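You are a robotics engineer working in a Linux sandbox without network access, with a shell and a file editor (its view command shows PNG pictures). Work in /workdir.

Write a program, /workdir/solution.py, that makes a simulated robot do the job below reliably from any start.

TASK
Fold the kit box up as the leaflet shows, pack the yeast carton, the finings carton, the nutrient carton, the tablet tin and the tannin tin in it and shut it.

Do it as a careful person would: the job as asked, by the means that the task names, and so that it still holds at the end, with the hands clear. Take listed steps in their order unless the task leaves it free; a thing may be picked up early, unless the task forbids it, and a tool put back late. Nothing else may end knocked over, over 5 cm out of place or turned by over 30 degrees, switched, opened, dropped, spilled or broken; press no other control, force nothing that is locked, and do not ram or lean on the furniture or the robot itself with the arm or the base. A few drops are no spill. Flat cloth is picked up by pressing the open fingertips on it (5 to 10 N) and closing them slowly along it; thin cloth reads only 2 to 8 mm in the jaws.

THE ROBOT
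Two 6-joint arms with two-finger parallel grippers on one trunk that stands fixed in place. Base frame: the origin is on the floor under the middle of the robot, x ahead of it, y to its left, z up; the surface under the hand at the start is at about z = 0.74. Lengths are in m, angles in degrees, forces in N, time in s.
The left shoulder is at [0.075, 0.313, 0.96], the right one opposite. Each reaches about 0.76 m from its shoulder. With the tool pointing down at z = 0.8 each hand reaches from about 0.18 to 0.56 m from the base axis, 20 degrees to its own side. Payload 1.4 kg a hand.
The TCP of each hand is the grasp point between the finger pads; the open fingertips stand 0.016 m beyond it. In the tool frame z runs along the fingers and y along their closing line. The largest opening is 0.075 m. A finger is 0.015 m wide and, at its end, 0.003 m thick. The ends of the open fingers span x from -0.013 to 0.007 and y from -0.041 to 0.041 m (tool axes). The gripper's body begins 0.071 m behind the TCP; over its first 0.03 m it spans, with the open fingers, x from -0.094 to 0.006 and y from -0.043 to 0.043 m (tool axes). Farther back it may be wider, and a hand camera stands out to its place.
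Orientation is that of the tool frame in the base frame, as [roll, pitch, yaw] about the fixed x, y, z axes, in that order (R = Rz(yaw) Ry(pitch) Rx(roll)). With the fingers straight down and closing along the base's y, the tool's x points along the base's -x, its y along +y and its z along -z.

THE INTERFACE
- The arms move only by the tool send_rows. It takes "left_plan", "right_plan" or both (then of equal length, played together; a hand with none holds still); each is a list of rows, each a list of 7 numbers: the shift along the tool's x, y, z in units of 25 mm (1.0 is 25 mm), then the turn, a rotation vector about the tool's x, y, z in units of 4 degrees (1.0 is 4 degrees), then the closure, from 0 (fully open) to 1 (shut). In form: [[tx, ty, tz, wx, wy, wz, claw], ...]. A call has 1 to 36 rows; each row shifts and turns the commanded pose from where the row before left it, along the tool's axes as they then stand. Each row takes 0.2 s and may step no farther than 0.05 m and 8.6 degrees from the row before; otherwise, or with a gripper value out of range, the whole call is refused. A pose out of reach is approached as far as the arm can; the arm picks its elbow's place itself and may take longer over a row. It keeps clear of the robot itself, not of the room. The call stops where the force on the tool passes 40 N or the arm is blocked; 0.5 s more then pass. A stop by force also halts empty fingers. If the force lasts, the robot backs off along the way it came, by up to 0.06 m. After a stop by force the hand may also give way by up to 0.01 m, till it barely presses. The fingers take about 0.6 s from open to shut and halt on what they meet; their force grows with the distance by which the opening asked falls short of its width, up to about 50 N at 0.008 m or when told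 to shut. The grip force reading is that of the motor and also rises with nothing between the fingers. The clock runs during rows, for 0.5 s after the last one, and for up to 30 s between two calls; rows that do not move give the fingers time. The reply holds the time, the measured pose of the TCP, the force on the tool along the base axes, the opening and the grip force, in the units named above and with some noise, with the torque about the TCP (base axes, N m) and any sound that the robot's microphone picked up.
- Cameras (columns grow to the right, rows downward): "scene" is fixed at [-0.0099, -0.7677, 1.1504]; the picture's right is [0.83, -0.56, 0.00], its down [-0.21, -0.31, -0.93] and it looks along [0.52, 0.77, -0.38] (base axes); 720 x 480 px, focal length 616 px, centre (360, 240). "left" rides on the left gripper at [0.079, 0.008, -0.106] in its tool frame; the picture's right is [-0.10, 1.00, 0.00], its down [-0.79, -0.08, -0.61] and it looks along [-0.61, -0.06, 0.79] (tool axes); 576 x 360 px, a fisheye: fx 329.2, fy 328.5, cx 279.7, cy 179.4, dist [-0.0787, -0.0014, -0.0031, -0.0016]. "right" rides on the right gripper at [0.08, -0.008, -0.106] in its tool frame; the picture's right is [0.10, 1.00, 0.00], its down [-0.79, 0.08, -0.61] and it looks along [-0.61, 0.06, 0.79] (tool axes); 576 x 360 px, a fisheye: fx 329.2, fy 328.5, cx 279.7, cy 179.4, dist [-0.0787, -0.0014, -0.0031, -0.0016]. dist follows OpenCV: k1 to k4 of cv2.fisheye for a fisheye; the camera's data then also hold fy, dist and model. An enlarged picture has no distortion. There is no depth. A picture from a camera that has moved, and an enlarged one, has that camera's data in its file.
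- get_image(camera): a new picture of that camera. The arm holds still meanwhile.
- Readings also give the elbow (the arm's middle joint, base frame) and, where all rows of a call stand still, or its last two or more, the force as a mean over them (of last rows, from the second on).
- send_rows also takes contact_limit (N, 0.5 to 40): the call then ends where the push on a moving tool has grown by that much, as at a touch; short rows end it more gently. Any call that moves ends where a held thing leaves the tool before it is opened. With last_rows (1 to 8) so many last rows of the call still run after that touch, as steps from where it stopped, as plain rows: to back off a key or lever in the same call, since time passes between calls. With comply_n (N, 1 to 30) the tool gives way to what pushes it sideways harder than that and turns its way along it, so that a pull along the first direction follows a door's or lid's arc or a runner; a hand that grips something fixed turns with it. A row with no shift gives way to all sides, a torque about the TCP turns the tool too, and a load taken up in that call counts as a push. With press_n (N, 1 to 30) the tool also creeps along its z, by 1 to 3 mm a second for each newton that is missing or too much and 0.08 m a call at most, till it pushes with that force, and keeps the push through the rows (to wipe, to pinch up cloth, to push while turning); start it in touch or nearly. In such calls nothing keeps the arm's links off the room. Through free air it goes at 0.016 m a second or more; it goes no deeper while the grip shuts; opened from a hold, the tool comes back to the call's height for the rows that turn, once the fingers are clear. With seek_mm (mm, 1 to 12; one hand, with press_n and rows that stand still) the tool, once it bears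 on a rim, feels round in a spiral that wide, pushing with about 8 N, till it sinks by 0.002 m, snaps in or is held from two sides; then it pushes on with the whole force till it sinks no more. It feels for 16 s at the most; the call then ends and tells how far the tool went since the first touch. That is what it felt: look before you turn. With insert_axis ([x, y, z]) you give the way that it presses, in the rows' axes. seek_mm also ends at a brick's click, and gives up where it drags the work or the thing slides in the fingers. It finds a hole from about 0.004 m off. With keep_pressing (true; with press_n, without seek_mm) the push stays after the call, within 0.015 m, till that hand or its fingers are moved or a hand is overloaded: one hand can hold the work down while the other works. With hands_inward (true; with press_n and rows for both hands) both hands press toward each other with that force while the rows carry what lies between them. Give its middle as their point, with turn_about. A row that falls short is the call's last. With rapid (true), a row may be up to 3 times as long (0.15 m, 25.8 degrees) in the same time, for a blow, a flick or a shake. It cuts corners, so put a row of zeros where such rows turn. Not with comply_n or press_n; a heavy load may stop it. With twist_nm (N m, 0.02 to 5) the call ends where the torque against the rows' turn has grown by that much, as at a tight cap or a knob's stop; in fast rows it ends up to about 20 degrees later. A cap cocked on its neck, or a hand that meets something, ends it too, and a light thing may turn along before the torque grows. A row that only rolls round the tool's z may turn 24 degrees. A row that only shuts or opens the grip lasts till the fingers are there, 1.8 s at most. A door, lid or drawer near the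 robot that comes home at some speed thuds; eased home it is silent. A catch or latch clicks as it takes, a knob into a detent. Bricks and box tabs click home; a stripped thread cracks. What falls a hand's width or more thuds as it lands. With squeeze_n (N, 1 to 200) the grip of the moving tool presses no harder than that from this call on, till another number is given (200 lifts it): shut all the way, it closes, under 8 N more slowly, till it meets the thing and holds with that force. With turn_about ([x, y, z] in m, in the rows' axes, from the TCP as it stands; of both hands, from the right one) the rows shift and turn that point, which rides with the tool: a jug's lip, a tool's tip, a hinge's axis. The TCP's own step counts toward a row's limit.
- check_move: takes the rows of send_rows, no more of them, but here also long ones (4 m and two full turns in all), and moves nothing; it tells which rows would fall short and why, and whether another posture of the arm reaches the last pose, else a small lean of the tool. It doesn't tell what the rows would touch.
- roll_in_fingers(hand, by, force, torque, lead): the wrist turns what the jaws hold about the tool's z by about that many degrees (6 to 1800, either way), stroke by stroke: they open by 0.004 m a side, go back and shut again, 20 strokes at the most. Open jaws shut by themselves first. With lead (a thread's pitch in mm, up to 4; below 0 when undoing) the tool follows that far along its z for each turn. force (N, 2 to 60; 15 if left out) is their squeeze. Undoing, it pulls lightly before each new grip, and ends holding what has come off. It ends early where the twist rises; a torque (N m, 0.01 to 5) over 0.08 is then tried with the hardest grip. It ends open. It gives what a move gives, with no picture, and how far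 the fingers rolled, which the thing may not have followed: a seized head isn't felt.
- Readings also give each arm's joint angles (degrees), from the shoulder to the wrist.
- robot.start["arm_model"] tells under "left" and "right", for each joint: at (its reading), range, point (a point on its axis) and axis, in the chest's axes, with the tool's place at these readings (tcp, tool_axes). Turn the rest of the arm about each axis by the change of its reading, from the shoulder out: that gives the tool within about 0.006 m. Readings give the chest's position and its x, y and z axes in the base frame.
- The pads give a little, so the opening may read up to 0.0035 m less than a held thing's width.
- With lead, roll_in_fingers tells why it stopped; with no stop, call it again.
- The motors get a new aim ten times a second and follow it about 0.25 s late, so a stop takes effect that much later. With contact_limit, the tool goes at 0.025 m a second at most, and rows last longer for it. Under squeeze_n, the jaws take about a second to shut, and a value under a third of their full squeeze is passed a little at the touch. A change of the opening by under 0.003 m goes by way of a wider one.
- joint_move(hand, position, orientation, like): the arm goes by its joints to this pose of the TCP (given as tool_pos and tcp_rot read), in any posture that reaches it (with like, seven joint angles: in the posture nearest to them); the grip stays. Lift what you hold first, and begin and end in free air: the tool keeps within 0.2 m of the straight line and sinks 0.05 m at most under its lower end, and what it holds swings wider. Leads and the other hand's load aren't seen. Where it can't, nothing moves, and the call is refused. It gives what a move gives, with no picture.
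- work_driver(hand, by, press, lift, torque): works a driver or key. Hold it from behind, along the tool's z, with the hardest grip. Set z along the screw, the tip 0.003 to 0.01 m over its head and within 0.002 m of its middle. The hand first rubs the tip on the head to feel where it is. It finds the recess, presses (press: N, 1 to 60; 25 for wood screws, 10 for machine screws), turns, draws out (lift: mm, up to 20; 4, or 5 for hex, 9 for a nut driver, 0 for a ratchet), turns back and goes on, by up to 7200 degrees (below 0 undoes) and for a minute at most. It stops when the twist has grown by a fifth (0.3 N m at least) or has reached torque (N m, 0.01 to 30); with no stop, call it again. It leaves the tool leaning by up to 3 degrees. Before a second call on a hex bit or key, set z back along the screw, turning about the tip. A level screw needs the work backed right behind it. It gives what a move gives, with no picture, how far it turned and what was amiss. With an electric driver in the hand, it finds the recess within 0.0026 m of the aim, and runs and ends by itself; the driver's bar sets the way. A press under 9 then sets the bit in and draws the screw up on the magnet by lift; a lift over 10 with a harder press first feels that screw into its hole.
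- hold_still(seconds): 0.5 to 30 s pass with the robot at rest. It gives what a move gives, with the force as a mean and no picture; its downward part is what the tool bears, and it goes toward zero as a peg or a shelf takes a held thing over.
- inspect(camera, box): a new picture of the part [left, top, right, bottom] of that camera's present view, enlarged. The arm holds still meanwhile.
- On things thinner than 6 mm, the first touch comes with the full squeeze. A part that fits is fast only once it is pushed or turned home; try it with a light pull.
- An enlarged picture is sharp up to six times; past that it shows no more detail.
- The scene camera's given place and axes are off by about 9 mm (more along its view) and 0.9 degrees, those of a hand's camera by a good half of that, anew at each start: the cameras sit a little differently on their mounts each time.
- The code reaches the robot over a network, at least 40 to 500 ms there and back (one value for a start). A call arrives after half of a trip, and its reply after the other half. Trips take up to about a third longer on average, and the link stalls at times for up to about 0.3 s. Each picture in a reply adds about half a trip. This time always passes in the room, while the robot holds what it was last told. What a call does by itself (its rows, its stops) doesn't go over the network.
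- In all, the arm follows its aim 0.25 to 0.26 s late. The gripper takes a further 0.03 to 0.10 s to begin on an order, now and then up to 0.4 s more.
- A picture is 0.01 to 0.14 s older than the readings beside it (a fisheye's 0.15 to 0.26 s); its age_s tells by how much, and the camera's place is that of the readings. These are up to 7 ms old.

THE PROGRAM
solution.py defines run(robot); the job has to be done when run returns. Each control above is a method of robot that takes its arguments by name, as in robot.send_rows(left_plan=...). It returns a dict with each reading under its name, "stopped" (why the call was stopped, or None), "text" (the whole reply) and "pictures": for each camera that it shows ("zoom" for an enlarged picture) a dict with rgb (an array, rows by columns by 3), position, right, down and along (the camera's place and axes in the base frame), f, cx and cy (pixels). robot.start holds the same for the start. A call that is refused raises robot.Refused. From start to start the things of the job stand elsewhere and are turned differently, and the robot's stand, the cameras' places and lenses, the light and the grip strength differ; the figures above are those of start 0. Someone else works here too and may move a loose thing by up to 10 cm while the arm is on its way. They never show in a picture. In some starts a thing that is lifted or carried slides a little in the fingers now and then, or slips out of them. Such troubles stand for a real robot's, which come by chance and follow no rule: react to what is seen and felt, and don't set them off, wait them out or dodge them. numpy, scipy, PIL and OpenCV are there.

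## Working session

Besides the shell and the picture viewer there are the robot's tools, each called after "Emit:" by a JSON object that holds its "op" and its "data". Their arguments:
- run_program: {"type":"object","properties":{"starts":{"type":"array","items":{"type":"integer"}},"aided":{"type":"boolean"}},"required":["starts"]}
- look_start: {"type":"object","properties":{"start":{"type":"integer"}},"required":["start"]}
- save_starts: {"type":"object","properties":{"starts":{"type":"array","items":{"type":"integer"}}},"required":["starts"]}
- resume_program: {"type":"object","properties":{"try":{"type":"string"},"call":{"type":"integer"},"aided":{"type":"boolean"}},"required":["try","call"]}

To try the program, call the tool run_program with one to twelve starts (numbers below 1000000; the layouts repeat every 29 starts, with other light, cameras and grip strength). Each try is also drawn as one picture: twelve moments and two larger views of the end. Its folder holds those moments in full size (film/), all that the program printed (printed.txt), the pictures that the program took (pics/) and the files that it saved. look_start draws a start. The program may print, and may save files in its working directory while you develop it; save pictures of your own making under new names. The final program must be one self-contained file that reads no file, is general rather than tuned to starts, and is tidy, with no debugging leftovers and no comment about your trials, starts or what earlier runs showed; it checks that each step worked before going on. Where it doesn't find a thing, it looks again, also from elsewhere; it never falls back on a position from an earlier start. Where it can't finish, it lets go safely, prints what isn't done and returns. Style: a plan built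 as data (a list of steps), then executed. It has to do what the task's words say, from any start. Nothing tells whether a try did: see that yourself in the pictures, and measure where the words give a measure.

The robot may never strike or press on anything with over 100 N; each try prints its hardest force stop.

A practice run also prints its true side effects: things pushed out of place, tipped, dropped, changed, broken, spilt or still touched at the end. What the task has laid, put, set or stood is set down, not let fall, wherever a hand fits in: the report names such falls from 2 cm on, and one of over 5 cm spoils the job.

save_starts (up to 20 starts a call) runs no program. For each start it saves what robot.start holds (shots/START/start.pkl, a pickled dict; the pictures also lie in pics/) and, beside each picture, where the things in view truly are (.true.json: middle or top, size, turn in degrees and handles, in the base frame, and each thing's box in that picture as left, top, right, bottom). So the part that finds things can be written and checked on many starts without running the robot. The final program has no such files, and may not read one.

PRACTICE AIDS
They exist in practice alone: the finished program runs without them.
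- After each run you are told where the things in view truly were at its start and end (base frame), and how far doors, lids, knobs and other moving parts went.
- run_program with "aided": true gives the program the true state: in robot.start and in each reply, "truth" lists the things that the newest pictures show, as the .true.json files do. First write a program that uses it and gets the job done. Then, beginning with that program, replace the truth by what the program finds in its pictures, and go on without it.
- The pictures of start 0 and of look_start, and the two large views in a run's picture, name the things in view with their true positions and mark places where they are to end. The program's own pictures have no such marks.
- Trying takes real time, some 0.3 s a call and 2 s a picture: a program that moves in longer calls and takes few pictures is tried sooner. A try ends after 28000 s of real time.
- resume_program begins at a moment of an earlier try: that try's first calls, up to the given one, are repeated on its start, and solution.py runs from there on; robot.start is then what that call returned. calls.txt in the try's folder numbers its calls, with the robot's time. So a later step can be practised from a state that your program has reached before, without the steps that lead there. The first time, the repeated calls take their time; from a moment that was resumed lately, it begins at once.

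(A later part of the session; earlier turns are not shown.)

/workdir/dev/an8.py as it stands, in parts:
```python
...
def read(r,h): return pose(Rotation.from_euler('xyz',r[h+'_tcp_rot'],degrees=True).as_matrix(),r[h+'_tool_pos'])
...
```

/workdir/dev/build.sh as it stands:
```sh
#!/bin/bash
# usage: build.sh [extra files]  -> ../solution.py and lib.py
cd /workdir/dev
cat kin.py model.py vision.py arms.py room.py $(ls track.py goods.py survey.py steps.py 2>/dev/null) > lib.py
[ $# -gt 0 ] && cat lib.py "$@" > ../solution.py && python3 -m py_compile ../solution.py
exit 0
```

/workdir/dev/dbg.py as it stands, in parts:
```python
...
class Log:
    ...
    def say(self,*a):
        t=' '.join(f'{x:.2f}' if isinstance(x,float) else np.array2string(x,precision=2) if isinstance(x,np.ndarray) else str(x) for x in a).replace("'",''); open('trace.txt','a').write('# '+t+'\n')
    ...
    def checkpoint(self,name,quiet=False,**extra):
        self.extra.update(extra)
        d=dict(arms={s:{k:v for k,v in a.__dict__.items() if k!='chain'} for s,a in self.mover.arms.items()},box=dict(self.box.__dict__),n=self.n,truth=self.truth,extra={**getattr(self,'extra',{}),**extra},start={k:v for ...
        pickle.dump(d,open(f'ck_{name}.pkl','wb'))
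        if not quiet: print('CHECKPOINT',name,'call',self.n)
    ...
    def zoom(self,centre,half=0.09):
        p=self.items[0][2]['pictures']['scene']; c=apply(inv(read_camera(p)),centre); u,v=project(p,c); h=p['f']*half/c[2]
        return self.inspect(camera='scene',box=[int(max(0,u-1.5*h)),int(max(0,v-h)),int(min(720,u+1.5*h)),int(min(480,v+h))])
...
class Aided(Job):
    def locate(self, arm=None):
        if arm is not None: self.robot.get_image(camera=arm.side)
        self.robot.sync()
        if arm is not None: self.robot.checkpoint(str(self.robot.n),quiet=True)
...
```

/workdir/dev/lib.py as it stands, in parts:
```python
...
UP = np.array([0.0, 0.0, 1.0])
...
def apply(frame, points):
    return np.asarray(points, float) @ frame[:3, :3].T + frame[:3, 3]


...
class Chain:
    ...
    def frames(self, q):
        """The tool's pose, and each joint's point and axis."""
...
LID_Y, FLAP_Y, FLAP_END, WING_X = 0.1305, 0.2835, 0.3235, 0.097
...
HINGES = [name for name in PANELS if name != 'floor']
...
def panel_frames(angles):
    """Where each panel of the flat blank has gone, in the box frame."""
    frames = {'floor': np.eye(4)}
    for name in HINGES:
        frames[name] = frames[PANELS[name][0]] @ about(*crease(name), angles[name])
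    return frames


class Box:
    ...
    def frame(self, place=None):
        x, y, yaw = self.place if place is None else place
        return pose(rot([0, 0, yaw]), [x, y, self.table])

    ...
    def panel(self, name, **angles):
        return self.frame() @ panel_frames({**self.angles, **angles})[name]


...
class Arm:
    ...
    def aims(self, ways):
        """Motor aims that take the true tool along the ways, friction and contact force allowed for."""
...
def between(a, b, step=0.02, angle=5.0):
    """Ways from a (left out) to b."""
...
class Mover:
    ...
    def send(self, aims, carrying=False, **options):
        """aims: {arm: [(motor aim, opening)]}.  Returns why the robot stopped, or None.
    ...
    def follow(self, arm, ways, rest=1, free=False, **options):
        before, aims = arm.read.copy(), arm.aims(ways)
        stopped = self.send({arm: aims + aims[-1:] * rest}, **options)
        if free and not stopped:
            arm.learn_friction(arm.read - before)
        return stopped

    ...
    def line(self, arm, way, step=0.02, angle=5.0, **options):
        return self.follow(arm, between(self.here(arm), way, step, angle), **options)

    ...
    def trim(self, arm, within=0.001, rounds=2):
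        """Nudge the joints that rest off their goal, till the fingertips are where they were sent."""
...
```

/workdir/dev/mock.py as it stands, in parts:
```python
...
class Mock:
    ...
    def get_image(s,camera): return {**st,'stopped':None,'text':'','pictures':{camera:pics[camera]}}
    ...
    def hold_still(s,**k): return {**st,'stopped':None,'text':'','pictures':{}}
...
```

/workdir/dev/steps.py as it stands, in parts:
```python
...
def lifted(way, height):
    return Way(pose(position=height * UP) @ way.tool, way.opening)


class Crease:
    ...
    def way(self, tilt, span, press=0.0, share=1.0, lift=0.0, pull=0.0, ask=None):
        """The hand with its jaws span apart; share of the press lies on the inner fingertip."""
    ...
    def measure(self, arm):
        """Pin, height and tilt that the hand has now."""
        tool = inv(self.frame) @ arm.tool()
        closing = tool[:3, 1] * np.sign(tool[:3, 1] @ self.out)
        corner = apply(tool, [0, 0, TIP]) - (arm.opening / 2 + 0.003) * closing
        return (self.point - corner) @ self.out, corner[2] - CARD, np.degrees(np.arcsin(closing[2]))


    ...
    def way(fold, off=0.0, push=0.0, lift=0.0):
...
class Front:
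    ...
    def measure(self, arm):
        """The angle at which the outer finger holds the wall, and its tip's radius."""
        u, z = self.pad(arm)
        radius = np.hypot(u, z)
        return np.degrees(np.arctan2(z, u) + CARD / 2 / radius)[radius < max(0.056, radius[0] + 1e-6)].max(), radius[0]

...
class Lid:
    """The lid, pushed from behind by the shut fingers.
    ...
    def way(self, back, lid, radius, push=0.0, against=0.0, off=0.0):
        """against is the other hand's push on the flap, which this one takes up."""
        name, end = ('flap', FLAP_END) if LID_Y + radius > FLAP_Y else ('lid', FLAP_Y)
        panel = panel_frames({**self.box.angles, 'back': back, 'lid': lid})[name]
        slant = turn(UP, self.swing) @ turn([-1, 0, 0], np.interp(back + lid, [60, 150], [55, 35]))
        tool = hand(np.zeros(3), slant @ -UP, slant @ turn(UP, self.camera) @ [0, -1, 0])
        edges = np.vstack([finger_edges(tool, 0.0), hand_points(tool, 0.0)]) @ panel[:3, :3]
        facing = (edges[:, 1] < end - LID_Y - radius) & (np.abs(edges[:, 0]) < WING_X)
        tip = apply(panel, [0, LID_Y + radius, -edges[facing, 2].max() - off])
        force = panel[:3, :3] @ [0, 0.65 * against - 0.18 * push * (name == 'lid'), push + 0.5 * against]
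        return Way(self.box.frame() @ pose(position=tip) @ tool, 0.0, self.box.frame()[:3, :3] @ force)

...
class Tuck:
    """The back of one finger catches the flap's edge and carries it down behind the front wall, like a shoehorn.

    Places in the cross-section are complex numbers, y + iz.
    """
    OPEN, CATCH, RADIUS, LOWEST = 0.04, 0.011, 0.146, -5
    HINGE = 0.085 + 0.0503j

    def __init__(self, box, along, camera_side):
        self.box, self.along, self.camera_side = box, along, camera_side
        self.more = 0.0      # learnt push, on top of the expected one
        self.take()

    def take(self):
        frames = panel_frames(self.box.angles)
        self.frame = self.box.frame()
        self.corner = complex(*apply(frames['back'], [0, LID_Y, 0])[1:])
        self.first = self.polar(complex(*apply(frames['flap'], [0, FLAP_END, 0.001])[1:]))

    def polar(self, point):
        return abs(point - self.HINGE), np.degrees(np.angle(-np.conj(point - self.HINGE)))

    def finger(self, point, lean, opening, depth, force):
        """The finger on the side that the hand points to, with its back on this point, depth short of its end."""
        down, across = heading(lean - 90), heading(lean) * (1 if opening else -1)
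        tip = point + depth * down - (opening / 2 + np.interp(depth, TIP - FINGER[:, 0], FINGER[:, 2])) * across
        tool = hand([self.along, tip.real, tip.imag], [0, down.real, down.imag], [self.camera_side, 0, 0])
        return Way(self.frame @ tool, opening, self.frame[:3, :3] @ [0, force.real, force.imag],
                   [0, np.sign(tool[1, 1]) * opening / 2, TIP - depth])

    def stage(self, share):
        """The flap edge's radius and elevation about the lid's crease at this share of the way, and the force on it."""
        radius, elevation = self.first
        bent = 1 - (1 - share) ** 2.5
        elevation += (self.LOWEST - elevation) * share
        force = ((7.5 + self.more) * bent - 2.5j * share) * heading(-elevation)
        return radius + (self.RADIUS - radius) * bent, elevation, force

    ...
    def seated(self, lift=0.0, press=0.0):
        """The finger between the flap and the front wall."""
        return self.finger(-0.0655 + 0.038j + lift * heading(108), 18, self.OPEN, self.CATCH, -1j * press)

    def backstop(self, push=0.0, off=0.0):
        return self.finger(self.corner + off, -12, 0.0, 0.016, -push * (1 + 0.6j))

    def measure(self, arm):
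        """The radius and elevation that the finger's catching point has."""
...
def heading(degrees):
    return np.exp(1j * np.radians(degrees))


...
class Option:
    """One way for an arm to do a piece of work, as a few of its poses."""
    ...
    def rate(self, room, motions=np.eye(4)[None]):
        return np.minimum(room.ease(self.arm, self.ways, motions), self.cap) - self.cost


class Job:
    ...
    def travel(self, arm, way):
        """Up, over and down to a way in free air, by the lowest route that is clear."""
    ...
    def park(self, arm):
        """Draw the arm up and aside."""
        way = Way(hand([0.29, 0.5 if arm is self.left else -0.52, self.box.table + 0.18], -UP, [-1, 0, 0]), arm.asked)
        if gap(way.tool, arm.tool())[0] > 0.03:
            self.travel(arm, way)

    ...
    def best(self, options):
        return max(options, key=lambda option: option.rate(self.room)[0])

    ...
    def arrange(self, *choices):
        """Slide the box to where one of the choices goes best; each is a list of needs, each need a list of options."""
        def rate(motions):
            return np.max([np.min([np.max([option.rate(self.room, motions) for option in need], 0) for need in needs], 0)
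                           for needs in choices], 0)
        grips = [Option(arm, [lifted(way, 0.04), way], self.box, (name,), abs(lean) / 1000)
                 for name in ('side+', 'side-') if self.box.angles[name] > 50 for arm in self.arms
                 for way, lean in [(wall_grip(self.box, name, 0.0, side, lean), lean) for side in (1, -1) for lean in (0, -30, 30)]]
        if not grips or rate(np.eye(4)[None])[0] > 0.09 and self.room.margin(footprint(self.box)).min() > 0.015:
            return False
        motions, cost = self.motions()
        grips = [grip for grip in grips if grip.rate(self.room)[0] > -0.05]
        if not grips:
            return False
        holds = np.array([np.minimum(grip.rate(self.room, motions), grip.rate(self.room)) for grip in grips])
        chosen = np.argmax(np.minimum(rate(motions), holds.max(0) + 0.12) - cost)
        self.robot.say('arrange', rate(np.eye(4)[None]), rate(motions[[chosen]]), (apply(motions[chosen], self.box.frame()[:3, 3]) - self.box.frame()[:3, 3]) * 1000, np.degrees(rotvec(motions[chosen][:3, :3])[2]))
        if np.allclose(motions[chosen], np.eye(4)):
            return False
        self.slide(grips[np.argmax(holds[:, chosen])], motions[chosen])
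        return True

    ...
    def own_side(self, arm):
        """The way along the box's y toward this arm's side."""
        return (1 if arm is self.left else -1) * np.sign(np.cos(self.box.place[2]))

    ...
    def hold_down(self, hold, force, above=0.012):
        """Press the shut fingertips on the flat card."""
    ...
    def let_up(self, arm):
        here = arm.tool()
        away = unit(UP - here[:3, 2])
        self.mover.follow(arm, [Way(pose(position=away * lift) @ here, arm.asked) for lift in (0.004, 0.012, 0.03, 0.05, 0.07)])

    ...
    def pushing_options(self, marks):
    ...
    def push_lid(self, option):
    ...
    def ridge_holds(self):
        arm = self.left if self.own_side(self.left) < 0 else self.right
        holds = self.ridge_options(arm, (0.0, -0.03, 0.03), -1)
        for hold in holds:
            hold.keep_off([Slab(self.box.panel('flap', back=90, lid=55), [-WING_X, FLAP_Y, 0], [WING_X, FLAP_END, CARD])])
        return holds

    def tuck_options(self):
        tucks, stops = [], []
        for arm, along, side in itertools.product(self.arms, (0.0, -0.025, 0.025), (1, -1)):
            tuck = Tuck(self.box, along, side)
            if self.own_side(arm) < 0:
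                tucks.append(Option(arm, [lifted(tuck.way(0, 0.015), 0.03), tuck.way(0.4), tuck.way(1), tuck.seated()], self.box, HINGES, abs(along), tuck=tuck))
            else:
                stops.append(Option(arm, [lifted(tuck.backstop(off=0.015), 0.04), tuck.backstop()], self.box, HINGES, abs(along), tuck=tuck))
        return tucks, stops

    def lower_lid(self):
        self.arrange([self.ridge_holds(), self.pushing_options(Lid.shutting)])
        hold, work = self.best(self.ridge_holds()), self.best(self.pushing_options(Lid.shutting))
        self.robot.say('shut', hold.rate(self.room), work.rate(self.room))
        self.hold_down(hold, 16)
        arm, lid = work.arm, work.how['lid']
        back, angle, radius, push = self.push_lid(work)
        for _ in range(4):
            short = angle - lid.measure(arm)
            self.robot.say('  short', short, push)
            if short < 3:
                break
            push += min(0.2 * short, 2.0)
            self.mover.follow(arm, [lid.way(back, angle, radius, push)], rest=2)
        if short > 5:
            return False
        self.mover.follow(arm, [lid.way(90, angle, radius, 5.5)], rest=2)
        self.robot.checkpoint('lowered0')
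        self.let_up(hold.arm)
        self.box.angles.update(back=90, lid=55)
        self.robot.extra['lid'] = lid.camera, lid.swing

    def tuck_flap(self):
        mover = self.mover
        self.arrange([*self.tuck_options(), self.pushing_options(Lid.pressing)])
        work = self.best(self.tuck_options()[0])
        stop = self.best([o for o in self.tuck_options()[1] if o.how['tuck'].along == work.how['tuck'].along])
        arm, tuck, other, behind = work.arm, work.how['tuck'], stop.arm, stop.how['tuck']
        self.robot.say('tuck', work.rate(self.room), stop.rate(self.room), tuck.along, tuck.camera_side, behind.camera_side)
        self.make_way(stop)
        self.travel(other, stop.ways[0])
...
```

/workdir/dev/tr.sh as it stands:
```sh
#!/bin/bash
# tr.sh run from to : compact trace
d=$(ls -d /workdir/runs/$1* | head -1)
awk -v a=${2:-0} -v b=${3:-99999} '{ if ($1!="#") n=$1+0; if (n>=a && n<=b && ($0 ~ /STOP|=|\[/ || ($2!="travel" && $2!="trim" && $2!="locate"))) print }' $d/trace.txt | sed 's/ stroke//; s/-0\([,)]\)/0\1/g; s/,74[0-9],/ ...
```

Emit:
{"op": "resume_program", "data": {"try": "069_start12", "call": 742, "aided": true}}

```text
start 12: the program ran to its end; ended at 1772 s after 45 calls; force stops 5, the hardest at 55 N; side effects: kit tray was pushed out of place; picture: runs/070_start12/film.png
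truly, at the start (base frame, m): kit box middle [0.392, -0.08, 0.741], turned 173.0 degrees; yeast carton middle [0.502, 0.306, 0.754], turned -12.0 degrees; kit box inside top [0.392, -0.082, 0.743], turned 173.0 degrees; finings carton middle [0.528, 0.227, 0.755], turned -12.0 degrees; nutrient carton middle [0.472, 0.165, 0.755], turned -12.0 degrees; tablet tin middle [0.594, 0.287, 0.755], turned -12.0 degrees; tannin tin middle [0.564, 0.146, 0.755], turned -12.0 degrees; kit box right side middle [0.267, -0.064, 0.741], turned to 0.0 degrees (shut 90.0, open 0.0); kit box right front ear middle [0.281, 0.042, 0.741], turned to -0.0 degrees (shut 90.0, open 0.0); kit box right back ear middle [0.254, -0.169, 0.741], turned to 0.0 degrees (shut 90.0, open 0.0); kit box front wall middle [0.406, 0.025, 0.741], turned to -0.0 degrees (shut 90.0, open 0.0); kit box wall top middle [0.409, 0.053, 0.741], turned to -0.0 degrees (shut 90.0, open 0.0); kit box inner wall middle [0.413, 0.08, 0.741], turned to -0.0 degrees (shut 90.0, open 0.0); kit box back wall middle [0.379, -0.186, 0.741], turned to -0.0 degrees (shut 90.0, open 0.0); kit box right lid wing middle [0.251, -0.274, 0.741], turned to 0.0 degrees (shut 90.0, open 0.0); kit box left side middle [0.518, -0.096, 0.741], turned to 0.0 degrees (shut 90.0, open 0.0)
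truly, at the end (base frame, m): kit box middle [0.399, 0.118, 0.741], turned 162.0 degrees; yeast carton middle [0.53, 0.357, 0.754], turned -17.0 degrees; kit box inside top [0.398, 0.116, 0.743], turned 162.0 degrees; finings carton middle [0.549, 0.276, 0.755], turned -17.0 degrees; tablet tin middle [0.621, 0.33, 0.755], turned -18.0 degrees; tannin tin middle [0.576, 0.193, 0.755], turned -18.0 degrees; kit box right front ear middle [0.354, 0.215, 0.766], turned to 89.6 degrees (shut 90.0, open 0.0); kit box wall top middle [0.423, 0.193, 0.79], turned to 91.3 degrees (shut 90.0, open 0.0); kit box front wall middle [0.424, 0.196, 0.766], turned to 89.4 degrees (shut 90.0, open 0.0); kit box inner wall middle [0.421, 0.189, 0.766], turned to 87.8 degrees (shut 90.0, open 0.0); kit box right side middle [0.302, 0.149, 0.766], turned to 89.3 degrees (shut 90.0, open 0.0); goods tray middle [0.55, 0.278, 0.746], turned -18.0 degrees; kit box right lid wing middle [0.283, 0.076, 0.853], turned to 87.3 degrees (shut 90.0, open 0.0)
truly, parts that move: kit box right side turns from 90 (shut) to 0 (open) degrees: 0 at the start, 0 to 89.5 on the way, 89.3 at the end; kit box right front ear turns from 90 (shut) to 0 (open) degrees: -0 at the start, -0 to 90.3 on the way, 89.6 at the end; kit box right back ear turns from 90 (shut) to 0 (open) degrees: 0 at the start, 0 to 112.3 on the way, 91.9 at the end; kit box front wall turns from 90 (shut) to 0 (open) degrees: -0 at the start, -0 to 90.5 on the way, 89.4 at the end; kit box wall top turns from 90 (shut) to 0 (open) degrees: -0 at the start, -0 to 91.8 on the way, 91.3 at the end; kit box inner wall turns from 90 (shut) to 0 (open) degrees: -0 at the start, -0 to 98.3 on the way, 87.8 at the end; kit box back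 wall turns from 90 (shut) to 0 (open) degrees: -0 at the start, -0.8 to 90.8 on the way, 51.6 at the end; kit box right lid wing turns from 90 (shut) to 0 (open) degrees: 0 at the start, 0 to 90.6 on the way, 87.3 at the end
  STOP 748 row 4 (right hand): the force on the tool passed its limit at 44 N 
  STOP 749 row 4 (right hand): the force on the tool passed its limit at 55 N 
  STOP 750 row 5 (right hand): the force on the tool passed its limit at 41 N 
  STOP 751 row 5 (right hand): the force on the tool passed its limit at 52 N 
CHECKPOINT horned call 773
  STOP 778 row 7 (right hand): the force on the tool passed its limit at 40 N 
tuck_flap () None 787
CHECKPOINT shut call 787
```

```bash
cd /workdir/dev; ./tr.sh 070 742 790 200 | head -24; grep -c . ../runs/070_start12/trace.txt
```

```text
743 travel L(-11,-38,163) m(-3,-1,1) z(0,3) F(1,0,-1) o71.9 g0 box=360,6,176,0 side+=89 fe+=90 be+=88 front=89 top=91 inner=88 back=72 wing+=90 side-=90 flap=53 lid=58 wing-=90 be-=90 fe-=90
744 travel L(154,-414,177) m(2,1,-2) z(0,0) F(-2,-2,1) o71.9 g0 box=369,60,168,0 back=50 lid=51
746 travel R(89,81,164) m(-3,2,4) z(0,0) F(1,2,-1) o29.6 g0 box=366,60,166,0 back=56 lid=57
747 travel R(86,75,125) m(-7,-4,61) z(-4,-2) F(4,7,28) o29.4 g0 be+=96 back=60 lid=63 wing-=88
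748 take_wall R(82,73,130) m(-9,-10,106) z(-5,-4) F(1,1,3) o29.8 g0 box=368,62,165,0 be+=102 wing+=88 STOP row 4 (right hand): the force on the to
749 squeeze R(79,67,127) m(-13,-17,103) z(-7,-6) F(0,2,4) o18.0 g0 be+=105 back=62 wing-=87 STOP row 4 (right hand): the force on the to
750 slide R(74,66,122) m(-8,-49,95) z(-7,-6) F(1,1,4) o11.2 g0 box=369,64,164,0 be+=108 wing+=87 lid=61 be-=107 STOP row 5 (right hand): the force on the to
751 leave_wal R(72,69,111) m(-11,-49,87) z(-8,-11) F(8,9,41) o30.0 g0 box=372,64,163,0 be+=111 back=64 wing-=85 be-=110 STOP row 5 (right hand): the force on the to
752 leave_wal R(76,75,101) m(-8,-43,27) z(-4,-10) F(3,1,20) o30.0 g0
753 locate get_image wing+=86
# tuck [-0.05] [0.12] 0.03 1 1
754 travel R(87,134,115) m(3,16,-5) z(1,3) F(1,0,-1) o30.0 g0 be+=96 back=61 lid=59 be-=96
755 travel R(29,132,115) m(3,9,-6) z(0,-11) F(-2,-2,0) o0.2 g0 back=52 lid=52
758 tuck_flap R(27,132,18) m(2,5,-4) z(0,-11) F(0,-1,2) o0.2 g0
759 tuck_flap R(29,128,16) m(4,9,-6) z(1,-11) F(0,2,0) o0.2 g0
764 tuck_flap L(26,8,204) m(1,4,1) z(1,1) F(3,-2,-1) o39.6 g0
767 tuck_flap L(23,6,195) m(-2,-2,3) z(0,0) F(-2,0,0) o39.6 g0
768 both L(22,-26,156) m(-3,1,-11) z(1,0) F(-3,1,0) o39.6 g0 R(24,115,21) m(-1,-2,-1) z(0,-12) F(1,2,0) o0.2 g0
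#    share 0.20 shift -1.11 short -10.39 elev 54.13 56.37 0.00
769 both L(22,-50,130) m(-3,5,-7) z(0,0) F(-1,1,1) o39.6 g0 R(24,114,20) m(-1,-3,-2) z(0,-12) F(1,2,1) o0.2 g0
#    share 0.40 shift -2.33 short -8.74 elev 40.05 41.03 -2.60
770 both L(26,-65,96) m(1,9,-5) z(0,5) F(0,0,1) o39.6 g0 R(24,113,20) m(-2,-4,-2) z(0,-13) F(2,4,2) o0.1 g0
#    share 0.60 shift -3.24 short -9.68 elev 25.23 25.69 -4.00
771 both L(25,-70,71) m(0,9,-3) z(1,14) F(0,0,0) o39.6 g0 R(23,113,21) m(-2,-5,-1) z(0,-13) F(1,3,2) o0.1 g0
53
```

```bash
cd /workdir/dev
python3 - <<'E'
s=open('steps.py').read()
s=s.replace("""    def backstop(self, push=0.0, off=0.0):
        return self.finger(self.corner + off, -12, 0.0, 0.016, -push * (1 + 0.6j))

""","""    def lid(self, share):
        \"\"\"The lid's angle at this share of the way.\"\"\"
        radius, elevation, _ = self.stage(share)
        length, flap = FLAP_Y - LID_Y, FLAP_END - FLAP_Y
        return 90 - elevation - np.degrees(np.arccos(min(1, (length ** 2 + radius ** 2 - flap ** 2) / (2 * length * radius))))

""")
s=s.replace("""        frames = panel_frames(self.box.angles)
        self.frame = self.box.frame()
        self.corner = complex(*apply(frames['back'], [0, LID_Y, 0])[1:])
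        self.first = self.polar(complex(*apply(frames['flap'], [0, FLAP_END, 0.001])[1:]))
""","""        self.frame = self.box.frame()
        self.first = self.polar(complex(*apply(panel_frames({**self.box.angles, **angles})['flap'], [0, FLAP_END, 0.001])[1:]))
""").replace("        self.take()\n\n    def take(self):\n        self.frame","        self.take(back=90, lid=60)\n\n    def take(self, **angles):\n        self.frame")
s=s.replace("""        down, across = heading(lean - 90), heading(lean) * (1 if opening else -1)""","""        down, across = heading(lean - 90), heading(lean)""")
s=s.replace("OPEN, CATCH, RADIUS, LOWEST = 0.04, 0.011, 0.146, -5\n    HINGE = 0.085 + 0.0503j","OPEN, CATCH, RADIUS, LOWEST = 0.04, 0.012, 0.144, -5\n    HINGE = 0.083 + 0.0503j")
s=s.replace("force = ((7.5 + self.more) * bent - 2.5j * share) * heading(-elevation)","force = (7.5 + self.more) * bent * heading(-elevation)")
s=s.replace("""        force = panel[:3, :3] @ [0, 0.65 * against - 0.18 * push * (name == 'lid'), push + 0.5 * against]
""","""        force = panel[:3, :3] @ [0, -0.18 * push * (name == 'lid'), push] - against * np.array([0, 0.8, np.interp(lid, [60, 80], [0.4, 0.75])])
""")
a=s.index('    def tuck_options(self):')
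s=s[:a]+'''    def tuck_options(self):
        options = []
        for arm, along, side in itertools.product(self.arms, (0.0, -0.02, 0.02), (1, -1)):
            if self.own_side(arm) < 0:
                tuck = Tuck(self.box, along, side)
                options.append(Option(arm, [lifted(tuck.way(0, 0.02), 0.04), tuck.way(0.4), tuck.way(1), tuck.seated()], self.box,
                                      HINGES, abs(along), tuck=tuck))
        return options

    def lower_lid(self):
        """One hand holds the front wall down while the other pushes the lid over, till its wings are inside the box."""
        self.arrange([self.ridge_holds(), self.pushing_options(Lid.shutting), self.tuck_options()])
        hold, work = self.best(self.ridge_holds()), self.best(self.pushing_options(Lid.shutting))
        self.robot.say('shut', hold.rate(self.room), work.rate(self.room))
        self.hold_down(hold, 16)
        arm, lid = work.arm, work.how['lid']
        back, angle, radius, push = self.push_lid(work)
        for _ in range(4):
            short = angle - lid.measure(arm)
            self.robot.say('  short', short, push)
            if short < 3:
                break
            push += min(0.2 * short, 2.0)
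            self.mover.follow(arm, [lid.way(back, angle, radius, push)], rest=2)
        if short > 5:
            return False
        self.mover.follow(arm, [lid.way(90, angle, radius, 5.5)], rest=2)
        self.let_up(hold.arm)
        self.box.angles.update(back=90, lid=60)
        self.robot.extra['lid'] = lid.camera, lid.swing

    def tuck_flap(self):
        mover, work = self.mover, self.best(self.tuck_options())
        arm, tuck, other, lid = work.arm, work.how['tuck'], self.other(work.arm), Lid(self.box, *self.robot.extra['lid'])
        self.robot.say('tuck', work.rate(self.room), tuck.along, tuck.camera_side)
        self.travel(arm, work.ways[0])
        self.locate(arm)
        tuck.take()
        mover.line(arm, tuck.way(0, 0.012), 0.012, free=True)
        mover.trim(arm, 0.002)
        mover.line(arm, tuck.way(0), 0.004)

        def both(ways, shares, pushes):
            holds = [lid.way(90, max(58, tuck.lid(share) - 2), lid.NEAR, 5, push) for share, push in zip(shares, pushes)]
            mover.send({hand: hand.aims(rows + rows[-1:]) for hand, rows in ((arm, ways), (other, holds))})

        def carry(shares):
            both([tuck.way(share) for share in shares], shares, [tuck.stage(share)[2].real for share in shares])
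            short = tuck.measure(arm)[0] - tuck.stage(shares[-1])[0]
            self.robot.say('   share', shares[-1], 'short', short * 1000, 'elev', tuck.measure(arm)[1], tuck.stage(shares[-1])[1], tuck.more)
            tuck.more = np.clip(tuck.more + 250 * short, -4, 5)
            return short
        marks = (0, 0.2, 0.4, 0.56, 0.68)
        for a, b in zip(marks, marks[1:]):
            short = carry(np.linspace(a, b, 6)[1:])
        for _ in range(3):
            if short > 0.003:
                short = carry([marks[-1]] * 2)
        carry(np.linspace(marks[-1], 1, 7)[1:])
        ways = between(tuck.way(1), tuck.seated(press=3), 0.001)
        both(ways, [1] * len(ways), np.linspace(tuck.stage(1)[2].real, 0, len(ways) + 1)[1:])
        self.robot.checkpoint('horned')
        mover.follow(other, [lid.way(90, 78, radius, off=off) for radius, off in ((lid.NEAR, 0.003), (lid.NEAR, 0.012), (0.07, 0.02), (lid.TOP, 0.015))])
        mover.follow(other, [lid.way(90, angle, lid.TOP, push) for angle, push in ((76, 0), (79, 0), (82, 3), (84, 6), (86, 10), (88, 14))], rest=3)
        mover.follow(arm, [tuck.seated(lift, press) for lift, press in ((0.002, -4), (0.008, -6), (0.015, -5), (0.024, 0), (0.035, 0), (0.06, 0))])
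        mover.follow(other, [lid.way(90, 90, lid.TOP, 18)], rest=3)
        mover.follow(other, [lid.way(90, 90, lid.TOP, push) for push in (10, 4, 0)])
        self.let_up(other)
        self.robot.get_image(camera=arm.side)
        self.robot.hold_still(seconds=20)
        self.locate(arm)
        for hand in self.arms:
            self.park(hand)
        self.robot.zoom(self.box.frame()[:3, 3] + 0.03 * UP, 0.11)
'''
s=s.replace("for name in ('side+', 'side-') if self.box.angles[name] > 50 for arm in self.arms","for name in ('side+', 'side-') if self.box.angles[name] > 50 and self.box.angles['back'] + self.box.angles['lid'] < 80\n                 for arm in self.arms")
open('steps.py','w').write(s)
E
./ck.sh runs/069_start12 lowered; ./build.sh dbg.py state.py exp23.py; timeout 500 python3 mock.py runs/069_start12 720 | tail -3;  grep '^#' /tmp/mock/trace.txt | cut -c1-120 | head -12
```

```text
resume at call 720
tuck_flap () None 745
CHECKPOINT shut call 745
mock calls 20
# tuck [0.15] 0.00 1
#    share 0.20 short -14.84 elev 9.45 13.81 0.00
#    share 0.40 short -10.44 elev 4.11 9.11 -3.71
#    share 0.56 short -9.46 elev 0.36 5.35 -4.00
#    share 0.68 short -9.30 elev -2.25 2.53 -4.00
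#    share 1.00 short -12.49 elev -9.62 -5.00 -4.00
# {box: (367, -37, 741, 175.0, 0), side+: 89.4, front ear+: 90.2, back ear+: 94.0, front: 89.4, top: 91.8, inner: 87.4, 
```

Emit:
{"op": "resume_program", "data": {"try": "069_start12", "call": 720, "aided": true}}

```text
start 12: the program ran to its end; ended at 1667 s after 25 calls; force stops 0; side effects: none; picture: runs/071_start12/film.png
truly, at the start (base frame, m): kit box middle [0.392, -0.08, 0.741], turned 173.0 degrees; yeast carton middle [0.502, 0.306, 0.754], turned -12.0 degrees; kit box inside top [0.392, -0.082, 0.743], turned 173.0 degrees; finings carton middle [0.528, 0.227, 0.755], turned -12.0 degrees; nutrient carton middle [0.472, 0.165, 0.755], turned -12.0 degrees; tablet tin middle [0.594, 0.287, 0.755], turned -12.0 degrees; tannin tin middle [0.564, 0.146, 0.755], turned -12.0 degrees; kit box right side middle [0.267, -0.064, 0.741], turned to 0.0 degrees (shut 90.0, open 0.0); kit box right front ear middle [0.281, 0.042, 0.741], turned to -0.0 degrees (shut 90.0, open 0.0); kit box right back ear middle [0.254, -0.169, 0.741], turned to 0.0 degrees (shut 90.0, open 0.0); kit box front wall middle [0.406, 0.025, 0.741], turned to -0.0 degrees (shut 90.0, open 0.0); kit box wall top middle [0.409, 0.053, 0.741], turned to -0.0 degrees (shut 90.0, open 0.0); kit box inner wall middle [0.413, 0.08, 0.741], turned to -0.0 degrees (shut 90.0, open 0.0); kit box back wall middle [0.379, -0.186, 0.741], turned to -0.0 degrees (shut 90.0, open 0.0); kit box right lid wing middle [0.251, -0.274, 0.741], turned to 0.0 degrees (shut 90.0, open 0.0); kit box left side middle [0.518, -0.096, 0.741], turned to 0.0 degrees (shut 90.0, open 0.0)
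truly, at the end (base frame, m): kit box middle [0.365, -0.023, 0.741], turned 176.0 degrees; yeast carton middle [0.502, 0.306, 0.754], turned -12.0 degrees; finings carton middle [0.528, 0.227, 0.755], turned -12.0 degrees; nutrient carton middle [0.472, 0.165, 0.755], turned -12.0 degrees; tablet tin middle [0.594, 0.287, 0.755], turned -12.0 degrees; tannin tin middle [0.564, 0.146, 0.755], turned -12.0 degrees; goods tray middle [0.528, 0.227, 0.746], turned -12.0 degrees
truly, parts that move: kit box right side turns from 90 (shut) to 0 (open) degrees: 0 at the start, 0 to 89.5 on the way, 89.5 at the end; kit box right front ear turns from 90 (shut) to 0 (open) degrees: -0 at the start, -0 to 90.3 on the way, 89.6 at the end; kit box right back ear turns from 90 (shut) to 0 (open) degrees: 0 at the start, 0 to 94.1 on the way, 89.4 at the end; kit box front wall turns from 90 (shut) to 0 (open) degrees: -0 at the start, -0 to 90.5 on the way, 89.4 at the end; kit box wall top turns from 90 (shut) to 0 (open) degrees: -0 at the start, -0 to 91.8 on the way, 91.5 at the end; kit box inner wall turns from 90 (shut) to 0 (open) degrees: -0 at the start, -0 to 98.3 on the way, 87.7 at the end; kit box back wall turns from 90 (shut) to 0 (open) degrees: -0 at the start, -0.8 to 90.7 on the way, 87.5 at the end; kit box right lid wing turns from 90 (shut) to 0 (open) degrees: 0 at the start, 0 to 90.6 on the way, 88.4 at the end
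CHECKPOINT horned call 733
tuck_flap () None 745
CHECKPOINT shut call 745
```

```bash
cd /workdir/dev; ./tr.sh 071 720 790 200 | head -34
```

```text
721 travel L(9,-93,123) m(-6,2,2) z(-1,56) F(1,1,-2) o0.1 g41 box=367,-37,175,0 side+=89 fe+=90 be+=94 front=89 top=92 inner=87 back=91 wing+=90 side-=90 flap=54 lid=60 wing-=90 be-=94 fe-=90
724 tuck_flap L(-1,-123,98) m(-1,2,1) z(0,10) F(-1,-1,1) o40.1 g0
727 tuck_flap L(1,-114,92) m(1,-1,0) z(0,10) F(3,-1,0) o40.1 g0
728 both L(0,-97,71) m(-1,4,-1) z(0,15) F(0,-1,1) o39.6 g0 R(0,40,76) m(0,0,-1) z(0,-35) F(-1,3,5) o0.1 g0 flap=79
#    share 0.20 short -3.13 elev 13.98 14.21 0.00
729 both L(1,-84,54) m(0,6,-1) z(0,20) F(0,-3,-1) o39.6 g0 R(1,38,74) m(0,0,0) z(0,-35) F(1,5,8) o0.1 g0 flap=99 lid=63
#    share 0.40 short -5.53 elev 9.21 9.41 -0.78
730 both L(1,-79,42) m(0,6,-1) z(0,24) F(0,-1,0) o39.6 g0 R(0,37,71) m(0,1,-1) z(0,-35) F(1,4,8) o0.1 g0 flap=106 lid=67
#    share 0.56 short -4.77 elev 5.22 5.57 -2.16
731 both L(1,-77,34) m(0,3,-1) z(0,27) F(-1,-1,0) o39.6 g0 R(0,37,69) m(0,1,-1) z(0,-35) F(0,4,8) o0.1 g0 lid=70
#    share 0.68 short -2.66 elev 2.26 2.68 -3.36
732 both L(0,-73,16) m(0,4,3) z(0,31) F(-1,-2,-1) o39.6 g0 R(0,36,64) m(0,1,0) z(0,-35) F(1,3,8) o0.1 g0 flap=110 lid=77
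#    share 1.00 short -2.96 elev -4.09 -5.00 -4.00
733 both L(0,-82,16) m(0,1,-2) z(0,20) F(1,-2,0) o40.0 g0 R(0,40,63) m(0,2,0) z(0,-35) F(1,2,11) o0.1 g0 box=368,-33,175,0 be+=89 back=86 flap=103 lid=82 be-=89
734 tuck_flap R(5,0,84) m(4,3,-3) z(1,-35) F(2,1,2) o0.1 g0
735 tuck_flap R(4,-3,71) m(3,6,14) z(1,-35) F(2,6,26) o0.1 g0 wing-=89
736 tuck_flap L(-10,-92,84) m(-6,2,9) z(-1,19) F(0,0,-1) o39.8 g0 box=365,-25,176,0 wing+=88 flap=86 lid=95
737 tuck_flap R(2,5,50) m(5,7,-3) z(1,-33) F(0,0,20) o0.1 g0
738 tuck_flap R(2,3,51) m(5,3,-2) z(1,-34) F(1,3,3) o0.1 g0 back=89 lid=94
739 let_up R(5,23,118) m(4,-1,0) z(2,-34) F(0,-1,-1) o0.1 g0 box=365,-23,176,0 back=88 flap=85
740 tuck_flap get_image
741 tuck_flap hold_still
745 zoom inspect
# {box: (365, -23, 741, 176.0, 0), side+: 89.5, front ear+: 89.6, back ear+: 89.4, front: 89.4, top: 91.5, inner: 87.7, back: 87.5, wing+: 88.4, side-: 89.8, flap: 84.9, lid: 94.8, wing-: 87.9, back e
```

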